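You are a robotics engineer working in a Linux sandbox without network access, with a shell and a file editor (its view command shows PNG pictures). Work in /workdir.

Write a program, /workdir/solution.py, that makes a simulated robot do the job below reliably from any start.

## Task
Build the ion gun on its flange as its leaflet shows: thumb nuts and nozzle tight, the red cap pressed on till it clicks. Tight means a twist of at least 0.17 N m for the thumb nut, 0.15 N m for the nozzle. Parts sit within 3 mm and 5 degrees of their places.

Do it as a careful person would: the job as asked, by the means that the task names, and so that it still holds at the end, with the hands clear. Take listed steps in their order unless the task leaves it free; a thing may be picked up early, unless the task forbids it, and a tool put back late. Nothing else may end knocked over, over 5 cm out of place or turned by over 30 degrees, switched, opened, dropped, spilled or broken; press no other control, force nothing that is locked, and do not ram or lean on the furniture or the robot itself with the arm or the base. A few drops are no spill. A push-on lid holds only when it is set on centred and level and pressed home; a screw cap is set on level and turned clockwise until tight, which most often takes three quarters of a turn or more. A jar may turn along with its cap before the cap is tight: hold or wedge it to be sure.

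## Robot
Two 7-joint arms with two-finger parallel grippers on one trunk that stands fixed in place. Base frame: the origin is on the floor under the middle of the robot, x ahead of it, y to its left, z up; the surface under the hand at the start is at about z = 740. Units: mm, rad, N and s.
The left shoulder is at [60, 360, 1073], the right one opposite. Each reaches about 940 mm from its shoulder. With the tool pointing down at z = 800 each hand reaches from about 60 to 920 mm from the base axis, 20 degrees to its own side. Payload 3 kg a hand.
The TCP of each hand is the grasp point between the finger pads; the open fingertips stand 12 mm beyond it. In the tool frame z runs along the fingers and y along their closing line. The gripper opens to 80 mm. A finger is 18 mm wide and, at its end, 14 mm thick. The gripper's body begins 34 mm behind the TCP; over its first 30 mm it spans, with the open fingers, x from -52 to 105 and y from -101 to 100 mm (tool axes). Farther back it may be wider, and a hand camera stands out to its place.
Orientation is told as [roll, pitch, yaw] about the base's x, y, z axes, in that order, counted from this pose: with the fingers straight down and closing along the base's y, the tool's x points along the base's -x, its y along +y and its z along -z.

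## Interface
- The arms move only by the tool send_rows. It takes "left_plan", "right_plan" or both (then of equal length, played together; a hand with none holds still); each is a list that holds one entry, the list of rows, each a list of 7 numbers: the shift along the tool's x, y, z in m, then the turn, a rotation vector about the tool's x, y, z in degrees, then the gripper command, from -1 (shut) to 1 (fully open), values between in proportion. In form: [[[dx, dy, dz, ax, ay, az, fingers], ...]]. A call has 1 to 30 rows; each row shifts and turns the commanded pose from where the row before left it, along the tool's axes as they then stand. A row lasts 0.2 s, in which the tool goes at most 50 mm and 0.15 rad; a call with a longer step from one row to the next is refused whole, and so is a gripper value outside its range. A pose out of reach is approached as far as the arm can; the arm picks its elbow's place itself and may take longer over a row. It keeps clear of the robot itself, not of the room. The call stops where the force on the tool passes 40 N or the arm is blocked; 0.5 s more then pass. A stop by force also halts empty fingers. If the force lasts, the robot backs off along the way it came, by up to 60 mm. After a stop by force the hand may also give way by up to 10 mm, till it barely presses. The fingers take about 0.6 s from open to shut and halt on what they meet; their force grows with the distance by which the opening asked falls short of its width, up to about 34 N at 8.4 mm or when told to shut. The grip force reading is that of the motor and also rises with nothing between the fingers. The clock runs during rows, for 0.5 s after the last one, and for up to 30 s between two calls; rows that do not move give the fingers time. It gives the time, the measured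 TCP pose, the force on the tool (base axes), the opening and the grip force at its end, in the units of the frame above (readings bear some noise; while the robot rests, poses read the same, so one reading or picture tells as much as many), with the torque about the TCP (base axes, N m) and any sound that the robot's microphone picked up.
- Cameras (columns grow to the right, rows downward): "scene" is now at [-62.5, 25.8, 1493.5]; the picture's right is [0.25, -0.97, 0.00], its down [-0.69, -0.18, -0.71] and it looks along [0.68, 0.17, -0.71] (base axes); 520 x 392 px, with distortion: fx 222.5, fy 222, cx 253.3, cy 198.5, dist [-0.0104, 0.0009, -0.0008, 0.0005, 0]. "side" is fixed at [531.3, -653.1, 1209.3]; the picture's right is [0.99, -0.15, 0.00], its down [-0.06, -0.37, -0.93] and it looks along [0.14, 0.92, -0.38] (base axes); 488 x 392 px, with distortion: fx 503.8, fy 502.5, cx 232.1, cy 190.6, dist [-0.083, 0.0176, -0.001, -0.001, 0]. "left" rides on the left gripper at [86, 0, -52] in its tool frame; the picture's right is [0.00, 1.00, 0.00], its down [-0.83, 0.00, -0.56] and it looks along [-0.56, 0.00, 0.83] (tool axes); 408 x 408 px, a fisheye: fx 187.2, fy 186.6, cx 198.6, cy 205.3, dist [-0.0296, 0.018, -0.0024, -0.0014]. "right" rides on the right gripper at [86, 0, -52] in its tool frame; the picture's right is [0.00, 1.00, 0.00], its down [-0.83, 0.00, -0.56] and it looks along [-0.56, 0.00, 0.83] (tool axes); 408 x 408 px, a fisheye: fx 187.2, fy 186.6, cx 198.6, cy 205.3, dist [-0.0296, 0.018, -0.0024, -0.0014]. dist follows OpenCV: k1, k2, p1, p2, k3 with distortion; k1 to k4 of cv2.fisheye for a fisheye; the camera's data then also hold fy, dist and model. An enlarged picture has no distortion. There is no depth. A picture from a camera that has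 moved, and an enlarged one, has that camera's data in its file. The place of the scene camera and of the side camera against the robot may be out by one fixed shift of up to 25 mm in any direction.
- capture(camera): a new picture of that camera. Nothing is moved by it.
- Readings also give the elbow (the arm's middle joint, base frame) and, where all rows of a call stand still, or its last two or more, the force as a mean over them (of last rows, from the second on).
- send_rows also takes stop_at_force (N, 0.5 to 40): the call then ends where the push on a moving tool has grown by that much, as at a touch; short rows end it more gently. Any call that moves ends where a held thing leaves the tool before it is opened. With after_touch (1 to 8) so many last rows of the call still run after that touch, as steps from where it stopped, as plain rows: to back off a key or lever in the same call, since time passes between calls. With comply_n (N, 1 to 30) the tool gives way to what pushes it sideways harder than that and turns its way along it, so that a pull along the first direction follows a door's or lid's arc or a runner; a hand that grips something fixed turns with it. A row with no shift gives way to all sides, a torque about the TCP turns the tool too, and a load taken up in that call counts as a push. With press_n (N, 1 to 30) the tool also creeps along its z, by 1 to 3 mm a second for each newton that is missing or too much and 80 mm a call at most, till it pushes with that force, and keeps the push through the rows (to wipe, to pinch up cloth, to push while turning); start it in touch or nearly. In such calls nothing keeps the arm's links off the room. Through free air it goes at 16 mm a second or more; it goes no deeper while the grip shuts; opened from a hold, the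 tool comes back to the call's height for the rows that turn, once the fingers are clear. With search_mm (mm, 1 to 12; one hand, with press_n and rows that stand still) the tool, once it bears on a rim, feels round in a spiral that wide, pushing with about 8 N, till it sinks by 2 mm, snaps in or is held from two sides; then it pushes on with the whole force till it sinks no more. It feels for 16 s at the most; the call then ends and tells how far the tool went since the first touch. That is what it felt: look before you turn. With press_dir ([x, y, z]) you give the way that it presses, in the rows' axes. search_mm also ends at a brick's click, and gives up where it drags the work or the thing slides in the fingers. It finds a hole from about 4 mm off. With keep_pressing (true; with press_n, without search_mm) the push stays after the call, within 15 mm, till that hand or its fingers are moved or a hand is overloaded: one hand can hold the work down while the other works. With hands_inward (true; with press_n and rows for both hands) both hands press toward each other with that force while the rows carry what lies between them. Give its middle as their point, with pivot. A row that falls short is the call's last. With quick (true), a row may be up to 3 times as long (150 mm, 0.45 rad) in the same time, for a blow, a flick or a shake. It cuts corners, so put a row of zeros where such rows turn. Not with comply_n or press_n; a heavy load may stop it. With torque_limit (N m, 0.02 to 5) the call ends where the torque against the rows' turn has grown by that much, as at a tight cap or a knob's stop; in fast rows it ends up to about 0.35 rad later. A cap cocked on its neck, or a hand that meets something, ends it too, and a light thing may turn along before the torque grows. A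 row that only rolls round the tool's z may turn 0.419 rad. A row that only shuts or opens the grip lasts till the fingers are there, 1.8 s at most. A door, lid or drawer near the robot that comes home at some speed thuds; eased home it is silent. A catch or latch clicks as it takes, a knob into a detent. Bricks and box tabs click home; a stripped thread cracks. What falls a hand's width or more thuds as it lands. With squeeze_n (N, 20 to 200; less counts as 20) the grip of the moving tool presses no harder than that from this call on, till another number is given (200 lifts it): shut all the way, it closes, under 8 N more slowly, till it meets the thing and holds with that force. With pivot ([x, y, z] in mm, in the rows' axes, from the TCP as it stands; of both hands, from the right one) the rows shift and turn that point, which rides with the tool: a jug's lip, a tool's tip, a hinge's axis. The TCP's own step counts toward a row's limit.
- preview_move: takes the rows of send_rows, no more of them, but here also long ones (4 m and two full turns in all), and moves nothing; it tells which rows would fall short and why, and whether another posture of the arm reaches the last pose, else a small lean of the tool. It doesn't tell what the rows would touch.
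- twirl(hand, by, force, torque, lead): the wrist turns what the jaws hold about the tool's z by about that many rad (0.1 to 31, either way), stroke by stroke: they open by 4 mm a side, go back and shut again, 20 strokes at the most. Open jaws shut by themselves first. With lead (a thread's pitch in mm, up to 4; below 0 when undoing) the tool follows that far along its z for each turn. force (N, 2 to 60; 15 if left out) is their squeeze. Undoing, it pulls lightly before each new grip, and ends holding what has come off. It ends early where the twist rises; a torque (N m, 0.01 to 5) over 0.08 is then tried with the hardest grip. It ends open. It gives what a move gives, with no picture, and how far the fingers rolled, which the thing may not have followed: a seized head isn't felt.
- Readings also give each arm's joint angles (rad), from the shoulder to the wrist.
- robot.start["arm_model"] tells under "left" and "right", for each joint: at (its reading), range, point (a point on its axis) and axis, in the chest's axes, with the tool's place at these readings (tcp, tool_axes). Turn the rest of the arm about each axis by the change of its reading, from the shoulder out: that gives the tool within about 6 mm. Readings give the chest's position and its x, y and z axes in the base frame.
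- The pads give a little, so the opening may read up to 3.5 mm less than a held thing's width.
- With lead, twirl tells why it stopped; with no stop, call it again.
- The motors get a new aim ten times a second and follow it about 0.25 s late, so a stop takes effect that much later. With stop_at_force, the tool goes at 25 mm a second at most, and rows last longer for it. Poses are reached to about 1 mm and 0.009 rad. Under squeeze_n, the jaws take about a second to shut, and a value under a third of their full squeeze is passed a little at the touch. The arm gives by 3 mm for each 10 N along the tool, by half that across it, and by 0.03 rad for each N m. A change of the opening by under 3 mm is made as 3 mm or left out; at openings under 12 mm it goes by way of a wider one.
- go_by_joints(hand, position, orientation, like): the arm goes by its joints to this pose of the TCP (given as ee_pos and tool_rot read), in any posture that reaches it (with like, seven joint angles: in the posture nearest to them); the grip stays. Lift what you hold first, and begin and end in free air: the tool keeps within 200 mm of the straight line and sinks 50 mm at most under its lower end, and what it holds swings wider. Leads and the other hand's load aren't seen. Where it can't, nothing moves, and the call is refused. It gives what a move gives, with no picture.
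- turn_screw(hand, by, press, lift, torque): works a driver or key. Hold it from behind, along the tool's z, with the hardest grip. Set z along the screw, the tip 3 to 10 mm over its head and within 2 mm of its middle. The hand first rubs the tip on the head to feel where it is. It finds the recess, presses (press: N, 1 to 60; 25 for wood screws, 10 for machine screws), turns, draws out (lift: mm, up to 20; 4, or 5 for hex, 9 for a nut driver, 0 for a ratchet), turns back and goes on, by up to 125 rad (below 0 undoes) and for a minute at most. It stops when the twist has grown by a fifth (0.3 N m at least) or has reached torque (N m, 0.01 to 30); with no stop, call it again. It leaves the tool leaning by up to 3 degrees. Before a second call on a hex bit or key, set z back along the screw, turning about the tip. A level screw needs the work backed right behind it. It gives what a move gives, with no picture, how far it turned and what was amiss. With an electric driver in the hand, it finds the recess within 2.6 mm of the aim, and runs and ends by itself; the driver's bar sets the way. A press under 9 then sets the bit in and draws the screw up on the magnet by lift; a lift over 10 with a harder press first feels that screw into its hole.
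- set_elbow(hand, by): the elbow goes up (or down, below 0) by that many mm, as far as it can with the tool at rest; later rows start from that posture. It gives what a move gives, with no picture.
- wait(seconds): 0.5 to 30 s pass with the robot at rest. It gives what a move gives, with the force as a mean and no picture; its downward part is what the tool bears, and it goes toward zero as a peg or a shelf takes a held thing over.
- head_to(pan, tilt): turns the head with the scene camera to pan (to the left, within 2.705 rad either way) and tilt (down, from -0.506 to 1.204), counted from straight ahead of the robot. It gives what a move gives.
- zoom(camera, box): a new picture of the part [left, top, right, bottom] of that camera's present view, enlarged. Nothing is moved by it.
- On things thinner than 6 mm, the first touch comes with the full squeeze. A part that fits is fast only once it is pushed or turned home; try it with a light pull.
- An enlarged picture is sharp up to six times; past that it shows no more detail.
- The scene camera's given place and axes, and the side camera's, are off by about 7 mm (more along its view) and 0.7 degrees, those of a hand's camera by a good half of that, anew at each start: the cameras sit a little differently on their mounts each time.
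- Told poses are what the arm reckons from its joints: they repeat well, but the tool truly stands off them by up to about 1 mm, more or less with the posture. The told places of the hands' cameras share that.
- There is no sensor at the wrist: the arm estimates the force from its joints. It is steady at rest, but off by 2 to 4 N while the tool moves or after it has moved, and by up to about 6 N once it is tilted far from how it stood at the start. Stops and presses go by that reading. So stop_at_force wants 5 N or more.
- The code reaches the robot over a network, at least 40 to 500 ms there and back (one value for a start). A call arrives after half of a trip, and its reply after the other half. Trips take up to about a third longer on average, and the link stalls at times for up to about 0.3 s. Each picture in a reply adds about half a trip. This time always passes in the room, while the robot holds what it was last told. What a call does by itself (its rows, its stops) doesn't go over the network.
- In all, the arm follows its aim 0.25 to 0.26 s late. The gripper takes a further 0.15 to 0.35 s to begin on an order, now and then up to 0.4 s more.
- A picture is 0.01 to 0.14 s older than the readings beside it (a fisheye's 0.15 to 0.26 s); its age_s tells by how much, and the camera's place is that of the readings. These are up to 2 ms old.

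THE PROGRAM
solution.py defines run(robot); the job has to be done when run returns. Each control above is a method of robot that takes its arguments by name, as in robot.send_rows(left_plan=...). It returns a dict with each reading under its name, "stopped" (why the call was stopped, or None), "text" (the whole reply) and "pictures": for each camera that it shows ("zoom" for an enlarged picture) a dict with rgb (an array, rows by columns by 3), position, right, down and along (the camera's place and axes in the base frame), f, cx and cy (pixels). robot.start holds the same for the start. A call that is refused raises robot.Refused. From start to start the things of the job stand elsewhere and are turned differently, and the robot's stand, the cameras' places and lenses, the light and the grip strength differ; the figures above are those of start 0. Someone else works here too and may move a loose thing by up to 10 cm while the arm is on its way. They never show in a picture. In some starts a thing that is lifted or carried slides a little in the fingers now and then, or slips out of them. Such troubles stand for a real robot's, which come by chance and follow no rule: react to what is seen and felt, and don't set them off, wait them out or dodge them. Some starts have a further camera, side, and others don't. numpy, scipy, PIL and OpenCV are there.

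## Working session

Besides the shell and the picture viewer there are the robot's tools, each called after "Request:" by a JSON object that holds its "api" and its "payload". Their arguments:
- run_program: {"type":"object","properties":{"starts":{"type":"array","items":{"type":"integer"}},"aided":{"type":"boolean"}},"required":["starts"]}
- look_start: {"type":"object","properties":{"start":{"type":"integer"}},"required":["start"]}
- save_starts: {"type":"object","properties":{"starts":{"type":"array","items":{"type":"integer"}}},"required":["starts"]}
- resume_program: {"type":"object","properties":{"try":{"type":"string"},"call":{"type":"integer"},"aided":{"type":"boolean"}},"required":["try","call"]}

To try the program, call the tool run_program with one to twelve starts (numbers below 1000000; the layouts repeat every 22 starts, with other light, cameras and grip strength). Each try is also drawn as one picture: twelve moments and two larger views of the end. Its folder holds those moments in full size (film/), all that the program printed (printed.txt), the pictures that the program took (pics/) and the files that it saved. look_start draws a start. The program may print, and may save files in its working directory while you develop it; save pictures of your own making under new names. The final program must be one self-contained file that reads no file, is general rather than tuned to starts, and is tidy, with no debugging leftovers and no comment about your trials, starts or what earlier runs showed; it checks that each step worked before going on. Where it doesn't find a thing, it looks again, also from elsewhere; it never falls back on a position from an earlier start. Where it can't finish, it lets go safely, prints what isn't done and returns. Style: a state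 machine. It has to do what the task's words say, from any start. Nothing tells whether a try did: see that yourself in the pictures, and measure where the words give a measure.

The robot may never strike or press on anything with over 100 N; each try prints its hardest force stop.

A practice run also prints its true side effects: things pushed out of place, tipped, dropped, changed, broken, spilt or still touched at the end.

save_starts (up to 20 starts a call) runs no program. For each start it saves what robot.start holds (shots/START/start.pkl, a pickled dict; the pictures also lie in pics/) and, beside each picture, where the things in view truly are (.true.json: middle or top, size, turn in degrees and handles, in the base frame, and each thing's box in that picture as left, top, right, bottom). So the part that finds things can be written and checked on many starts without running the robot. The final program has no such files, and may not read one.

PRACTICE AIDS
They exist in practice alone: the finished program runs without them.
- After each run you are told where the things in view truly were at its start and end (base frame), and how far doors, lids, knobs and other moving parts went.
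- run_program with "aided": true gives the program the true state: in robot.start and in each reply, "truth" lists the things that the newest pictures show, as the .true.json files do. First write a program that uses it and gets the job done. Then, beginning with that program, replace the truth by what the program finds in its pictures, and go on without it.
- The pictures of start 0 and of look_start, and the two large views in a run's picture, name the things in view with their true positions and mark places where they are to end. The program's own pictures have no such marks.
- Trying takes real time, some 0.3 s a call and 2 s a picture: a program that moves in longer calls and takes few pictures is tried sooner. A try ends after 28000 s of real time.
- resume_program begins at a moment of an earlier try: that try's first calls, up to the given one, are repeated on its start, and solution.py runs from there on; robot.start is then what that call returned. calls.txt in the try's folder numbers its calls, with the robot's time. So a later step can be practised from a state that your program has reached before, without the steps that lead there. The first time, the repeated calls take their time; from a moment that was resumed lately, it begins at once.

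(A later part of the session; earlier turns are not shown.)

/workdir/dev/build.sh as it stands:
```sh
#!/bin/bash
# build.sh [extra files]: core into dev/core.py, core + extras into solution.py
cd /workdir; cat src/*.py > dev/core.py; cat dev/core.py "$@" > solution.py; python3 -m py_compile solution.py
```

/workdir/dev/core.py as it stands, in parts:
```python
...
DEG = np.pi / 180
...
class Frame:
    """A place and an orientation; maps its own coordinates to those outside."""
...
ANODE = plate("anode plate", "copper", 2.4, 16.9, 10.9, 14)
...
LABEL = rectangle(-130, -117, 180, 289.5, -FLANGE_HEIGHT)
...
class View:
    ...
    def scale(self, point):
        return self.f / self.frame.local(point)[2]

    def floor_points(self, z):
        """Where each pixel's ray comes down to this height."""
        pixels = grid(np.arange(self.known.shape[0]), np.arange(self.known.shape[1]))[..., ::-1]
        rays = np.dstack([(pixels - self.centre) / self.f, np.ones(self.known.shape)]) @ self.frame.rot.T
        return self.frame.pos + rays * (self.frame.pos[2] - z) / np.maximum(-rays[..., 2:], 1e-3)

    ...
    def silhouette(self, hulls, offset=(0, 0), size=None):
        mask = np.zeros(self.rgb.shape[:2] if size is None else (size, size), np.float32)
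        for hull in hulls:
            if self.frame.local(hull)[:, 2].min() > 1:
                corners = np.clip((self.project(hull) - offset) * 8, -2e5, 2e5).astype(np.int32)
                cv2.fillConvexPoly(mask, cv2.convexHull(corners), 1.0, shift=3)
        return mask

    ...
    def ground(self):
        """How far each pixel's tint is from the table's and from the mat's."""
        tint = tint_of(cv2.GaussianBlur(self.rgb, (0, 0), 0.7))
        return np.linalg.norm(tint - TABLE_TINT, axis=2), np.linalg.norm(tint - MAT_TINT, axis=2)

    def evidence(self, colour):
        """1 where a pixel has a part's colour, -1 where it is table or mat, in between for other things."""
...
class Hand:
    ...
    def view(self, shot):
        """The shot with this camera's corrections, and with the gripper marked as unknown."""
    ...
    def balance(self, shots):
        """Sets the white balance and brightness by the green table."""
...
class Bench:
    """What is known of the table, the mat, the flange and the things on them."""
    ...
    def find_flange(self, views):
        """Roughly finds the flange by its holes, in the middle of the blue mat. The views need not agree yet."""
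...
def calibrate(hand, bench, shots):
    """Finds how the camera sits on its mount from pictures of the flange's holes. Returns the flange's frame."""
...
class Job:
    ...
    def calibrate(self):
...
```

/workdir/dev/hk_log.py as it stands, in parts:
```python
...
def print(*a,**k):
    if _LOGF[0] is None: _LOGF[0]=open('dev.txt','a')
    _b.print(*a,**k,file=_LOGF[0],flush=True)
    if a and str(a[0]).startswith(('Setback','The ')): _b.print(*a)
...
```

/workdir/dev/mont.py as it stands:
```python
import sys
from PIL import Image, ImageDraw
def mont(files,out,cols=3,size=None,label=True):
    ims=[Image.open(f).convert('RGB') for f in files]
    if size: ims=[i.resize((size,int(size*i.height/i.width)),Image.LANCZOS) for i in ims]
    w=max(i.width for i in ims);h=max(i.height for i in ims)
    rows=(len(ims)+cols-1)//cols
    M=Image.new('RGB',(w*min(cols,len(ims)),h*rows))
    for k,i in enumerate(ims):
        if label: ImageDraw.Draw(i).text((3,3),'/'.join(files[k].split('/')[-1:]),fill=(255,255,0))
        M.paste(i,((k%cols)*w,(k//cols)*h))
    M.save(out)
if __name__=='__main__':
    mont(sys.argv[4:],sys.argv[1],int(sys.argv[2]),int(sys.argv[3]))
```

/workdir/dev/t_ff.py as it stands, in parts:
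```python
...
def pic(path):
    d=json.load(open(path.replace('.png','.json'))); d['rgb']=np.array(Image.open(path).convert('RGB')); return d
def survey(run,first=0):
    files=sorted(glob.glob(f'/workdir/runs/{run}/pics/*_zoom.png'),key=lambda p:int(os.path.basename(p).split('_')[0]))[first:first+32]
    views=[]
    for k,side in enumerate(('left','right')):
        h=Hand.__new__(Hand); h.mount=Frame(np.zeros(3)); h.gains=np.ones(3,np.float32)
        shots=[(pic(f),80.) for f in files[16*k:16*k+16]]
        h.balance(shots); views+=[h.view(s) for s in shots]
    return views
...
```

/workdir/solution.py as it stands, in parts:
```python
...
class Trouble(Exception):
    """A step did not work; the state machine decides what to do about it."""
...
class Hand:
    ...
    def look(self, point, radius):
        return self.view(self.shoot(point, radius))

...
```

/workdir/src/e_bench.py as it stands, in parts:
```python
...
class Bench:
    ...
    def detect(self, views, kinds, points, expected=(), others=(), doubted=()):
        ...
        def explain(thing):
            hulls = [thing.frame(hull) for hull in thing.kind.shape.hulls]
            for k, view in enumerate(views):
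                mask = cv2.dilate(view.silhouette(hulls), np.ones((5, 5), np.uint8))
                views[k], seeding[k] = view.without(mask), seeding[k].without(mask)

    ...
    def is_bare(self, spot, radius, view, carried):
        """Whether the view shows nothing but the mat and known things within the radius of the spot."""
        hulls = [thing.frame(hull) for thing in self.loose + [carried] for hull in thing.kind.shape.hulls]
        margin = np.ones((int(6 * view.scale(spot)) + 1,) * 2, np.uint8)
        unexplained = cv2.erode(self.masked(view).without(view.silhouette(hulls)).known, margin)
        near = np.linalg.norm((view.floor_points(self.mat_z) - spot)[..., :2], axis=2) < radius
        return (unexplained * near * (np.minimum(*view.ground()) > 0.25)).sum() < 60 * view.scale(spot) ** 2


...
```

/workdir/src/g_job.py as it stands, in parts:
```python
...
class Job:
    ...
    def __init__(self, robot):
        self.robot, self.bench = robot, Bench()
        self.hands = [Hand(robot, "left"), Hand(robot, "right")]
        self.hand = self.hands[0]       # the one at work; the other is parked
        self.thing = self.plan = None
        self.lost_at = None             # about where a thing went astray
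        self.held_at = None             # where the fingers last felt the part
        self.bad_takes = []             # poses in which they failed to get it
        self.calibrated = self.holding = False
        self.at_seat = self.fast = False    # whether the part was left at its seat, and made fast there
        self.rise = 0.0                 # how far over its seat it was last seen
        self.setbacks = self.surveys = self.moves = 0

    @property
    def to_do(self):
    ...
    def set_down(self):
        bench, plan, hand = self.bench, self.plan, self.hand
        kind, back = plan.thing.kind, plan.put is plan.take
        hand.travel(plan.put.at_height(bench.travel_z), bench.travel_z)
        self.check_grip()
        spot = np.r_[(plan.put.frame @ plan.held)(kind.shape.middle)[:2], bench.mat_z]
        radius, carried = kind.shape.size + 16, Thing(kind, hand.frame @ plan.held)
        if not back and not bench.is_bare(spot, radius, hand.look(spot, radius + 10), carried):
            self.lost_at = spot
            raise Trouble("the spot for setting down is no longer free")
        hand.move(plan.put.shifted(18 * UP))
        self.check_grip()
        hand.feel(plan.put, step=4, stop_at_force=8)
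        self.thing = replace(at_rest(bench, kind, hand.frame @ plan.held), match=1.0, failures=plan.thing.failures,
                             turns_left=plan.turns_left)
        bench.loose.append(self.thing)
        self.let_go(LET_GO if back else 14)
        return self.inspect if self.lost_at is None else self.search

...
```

View /tmp/m.png

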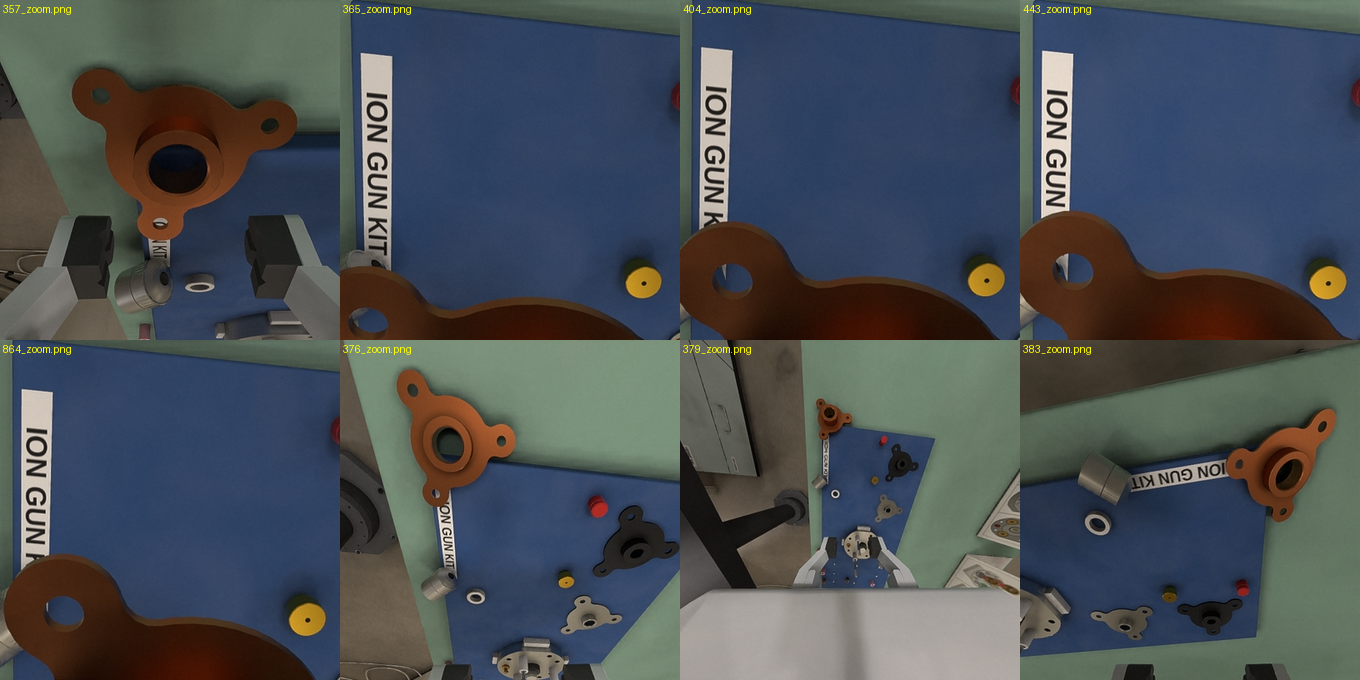

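```bash
cd /workdir/dev; cat > t_bare.py <<'EOF'
from t_ff import *
run='031_start100'
files=sorted(glob.glob(f'/workdir/runs/{run}/pics/*_zoom.png'),key=lambda p:int(os.path.basename(p).split('_')[0]))
views=survey(run); b=Bench(); b.find_flange(views)
h=Hand.__new__(Hand); h.side='left'; h.mount=Frame(np.zeros(3)); h.gains=np.ones(3,np.float32); h.balance([(pic(f),80.) for f in files[:16]])
for grp in (files[32:40],files[40:48]): print([np.round(pic(f)['position'])[1] for f in grp])
b.flange=b.kit=calibrate(h,b,[(pic(f),80.) for f in files[40:48]]); print(b.flange.pos,b.flange.heading/DEG)
ims=[]
for n in (365,404,864):
    v=h.view((pic(f'/workdir/runs/{run}/pics/{n}_zoom.png'),33.))
    spot=v.floor_points(b.mat_z)[204,204]; radius=ANODE.shape.size+16
    near=np.linalg.norm((v.floor_points(b.mat_z)-spot)[...,:2],axis=2)<radius
    odd=near*(np.minimum(*v.ground())>0.25)
    label=cv2.dilate(v.silhouette([b.kit(LABEL)]),np.ones((int(6*v.scale(spot))+1,)*2,np.uint8))>0
    copper=cv2.dilate((v.evidence('copper')>0.3).astype(np.uint8),np.ones((17,17),np.uint8))>0
    s=v.scale(spot)**2
    print(n,spot,'label mm2',(odd&label&~copper).sum()/s,'rest',(odd&~label&~copper).sum()/s)
EOF
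python3 t_bare.py
cd /workdir; for s in 103 104; do awk '$2-p>7.5 && $4=="send_rows"{printf "%s:%s:%.1f(t%.0f) ", $1,substr($4,1,4),$2-p,$2} {p=$2}' runs/031_start$s/calls.txt; echo; done
```

```text
[np.float64(135.0), np.float64(169.0), np.float64(113.0), np.float64(-71.0), np.float64(2.0), np.float64(90.0), np.float64(90.0), np.float64(90.0)]
[np.float64(10.0), np.float64(90.0), np.float64(-4.0), np.float64(90.0), np.float64(88.0), np.float64(169.0), np.float64(165.0), np.float64(89.0)]
[734.73  90.02 770.31] -6.062128625362069
365 [697.82 340.77 752.31] label mm2 170.4221162506206 rest 1.6132902571057026
404 [698.18 338.27 752.31] label mm2 155.5471790478963 rest 0.0
864 [697.79 338.44 752.31] label mm2 155.4358493687848 rest 0.0
```

```bash
cd /workdir; python3 - <<'EOF'
def sub(p,old,new):
    s=open(p).read(); assert s.count(old)==1,(old,s.count(old)); open(p,'w').write(s.replace(old,new))
sub('src/e_bench.py','''for hull in thing.kind.shape.hulls]
        margin =''','''for hull in thing.kind.shape.hulls]
        hulls.append(self.kit(LABEL))
        margin =''')
sub('src/e_bench.py','nothing but the mat and known things','nothing but the mat, its label and known things')
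sub('src/g_job.py','''        if not back and not bench.is_bare(spot, radius, hand.look(spot, radius + 10), carried):
            self.lost_at = spot
            raise Trouble("the spot for setting down is no longer free")
''','''        trusted = back or any(np.linalg.norm(spot - other) < 30 for other in self.examined)
        if not trusted and not bench.is_bare(spot, radius, hand.look(spot, radius + 10), carried):
            self.lost_at = spot
            self.examined.append(spot)
            raise Trouble("the spot for setting down does not look free")
''')
sub('src/g_job.py','''        self.bad_takes = []             # poses in which they failed to get it
''','''        self.bad_takes = []             # poses in which they failed to get it
        self.examined = []              # spots that did not look free, and so get a close look
''')
sub('src/g_job.py','''        self.setbacks = self.surveys = self.moves = 0
        self.bad_takes.clear()
''','''        self.setbacks = self.surveys = self.moves = 0
        self.bad_takes, self.examined = [], []
''')
EOF
dev/build.sh; cp solution.py bak/core_032.py
python3 - <<'EOF'
import re,glob,os
for s in (103,104):
    L=[l.split() for l in open(f'/workdir/runs/031_start{s}/calls.txt')]
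    seq=''.join(l[3][0] for l in L); T=[float(l[1]) for l in L]
    pics=sorted(glob.glob(f'/workdir/runs/031_start{s}/pics/*_zoom.png'),key=lambda p:int(os.path.basename(p).split('_')[0]))
    print(s,len(pics),seq.count('z'))
    for m in re.finditer('(?=(pszsz(s+)))',seq):
        i=m.start()+4; n=len(m.group(2))
        print(i+1,os.path.basename(pics[seq[:i].count('z')]),[round(T[k]-T[k-1],1) for k in range(i+1,i+1+min(n,10))])
EOF
```

```text
103 256 256
149 171_zoom.png [1.5, 3.4, 1.7, 1.1, 1.5, 1.7]
178 203_zoom.png [1.6, 3.5, 1.7, 1.3, 1.5, 1.7]
207 235_zoom.png [1.5, 1.3, 4.3, 1.3, 1.5, 1.4]
267 300_zoom.png [1.6, 1.3, 1.5, 6.3, 1.3, 1.1, 1.5, 1.5]
323 360_zoom.png [1.6, 1.2, 4.3, 1.6, 1.5, 1.5]
352 391_zoom.png [1.5, 1.3, 3.7, 1.6, 1.5, 1.5]
381 421_zoom.png [1.5, 1.3, 3.5, 1.3, 1.4, 1.5]
475 519_zoom.png [1.6, 1.2, 3.5, 1.3, 1.5, 1.5]
504 549_zoom.png [1.6, 1.3, 3.5, 1.3, 1.5, 1.4]
533 579_zoom.png [1.5, 1.3, 2.7, 1.2, 1.5, 1.5]
591 639_zoom.png [1.6, 1.3, 2.4, 1.5, 1.5]
601 649_zoom.png [1.5, 1.3, 2.7, 1.6, 1.5, 1.5]
659 709_zoom.png [1.6, 1.2, 2.7, 1.8, 1.5, 1.5]
715 766_zoom.png [1.6, 1.3, 2.7, 1.6, 1.5, 1.4]
746 798_zoom.png [1.5, 1.4, 2.0, 1.3, 1.5, 1.5]
775 828_zoom.png [1.5, 1.3, 1.6]
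865 921_zoom.png [1.6, 1.6, 1.6]
928 986_zoom.png [1.5, 1.6, 1.7]
999 1059_zoom.png [1.5, 1.7, 1.4, 1.7, 1.5, 1.3]
1078 1139_zoom.png [1.5, 1.6, 1.7, 3.2, 1.2]
1127 1189_zoom.png [1.6, 4.6, 1.7, 1.5, 1.2, 1.4, 1.2, 1.3, 1.3, 1.5]
104 236 236
124 140_zoom.png [1.4, 3.3, 1.6, 1.2, 1.5, 1.6]
153 173_zoom.png [1.3, 3.3, 1.6, 1.5, 1.3, 1.6]
212 238_zoom.png [1.3, 1.2, 4.1, 1.2, 1.4, 1.4]
250 279_zoom.png [1.5, 1.1, 4.2, 1.2, 1.3, 1.5]
338 373_zoom.png [1.4, 1.2, 4.1, 1.2, 1.4, 1.3]
392 430_zoom.png [1.4, 1.2, 3.6, 1.5, 1.3, 1.4]
421 460_zoom.png [1.4, 1.1, 1.6, 5.7, 1.1, 1.2, 1.4, 1.3]
481 523_zoom.png [1.4, 1.1, 3.4, 1.2, 1.3, 1.4]
521 564_zoom.png [1.4, 1.2, 3.3, 1.2, 1.4, 1.4]
550 594_zoom.png [1.4, 1.1, 2.6, 1.2, 1.3, 1.4]
609 655_zoom.png [1.4, 1.2, 2.5, 1.7, 1.4, 1.3]
641 688_zoom.png [1.4, 1.1, 2.6, 1.2, 1.3, 1.4]
670 718_zoom.png [1.4, 1.2, 2.2, 1.3, 1.4]
680 728_zoom.png [1.4, 1.2, 2.5, 1.4, 1.4, 1.3]
711 760_zoom.png [1.4, 1.2, 2.0, 1.1, 1.4, 1.4]
770 820_zoom.png [1.4, 1.1, 1.6]
832 885_zoom.png [1.4, 1.4, 1.6]
892 947_zoom.png [1.4, 1.4, 1.6]
983 1040_zoom.png [1.4, 1.5, 1.4, 1.1, 1.4, 1.1]
1003 1061_zoom.png [1.4, 1.5, 1.5]
1051 1110_zoom.png [1.4, 4.4, 1.6, 1.4, 1.1, 1.2, 1.2, 1.1, 1.2, 1.2]
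```

```bash
cd /workdir/runs; python3 ../dev/mont.py /tmp/m.png 4 340 031_start103/pics/{637,639,647,649}_zoom.png 031_start104/pics/{716,718,726,728}_zoom.png
python3 ../dev/mont.py /tmp/e.png 5 300 $(for s in 101 102 103 104 105 106 107 108 109; do ls 031_start$s/pics/*_zoom.png | sort -V | tail -1; done)
```

```text
(no output)
```

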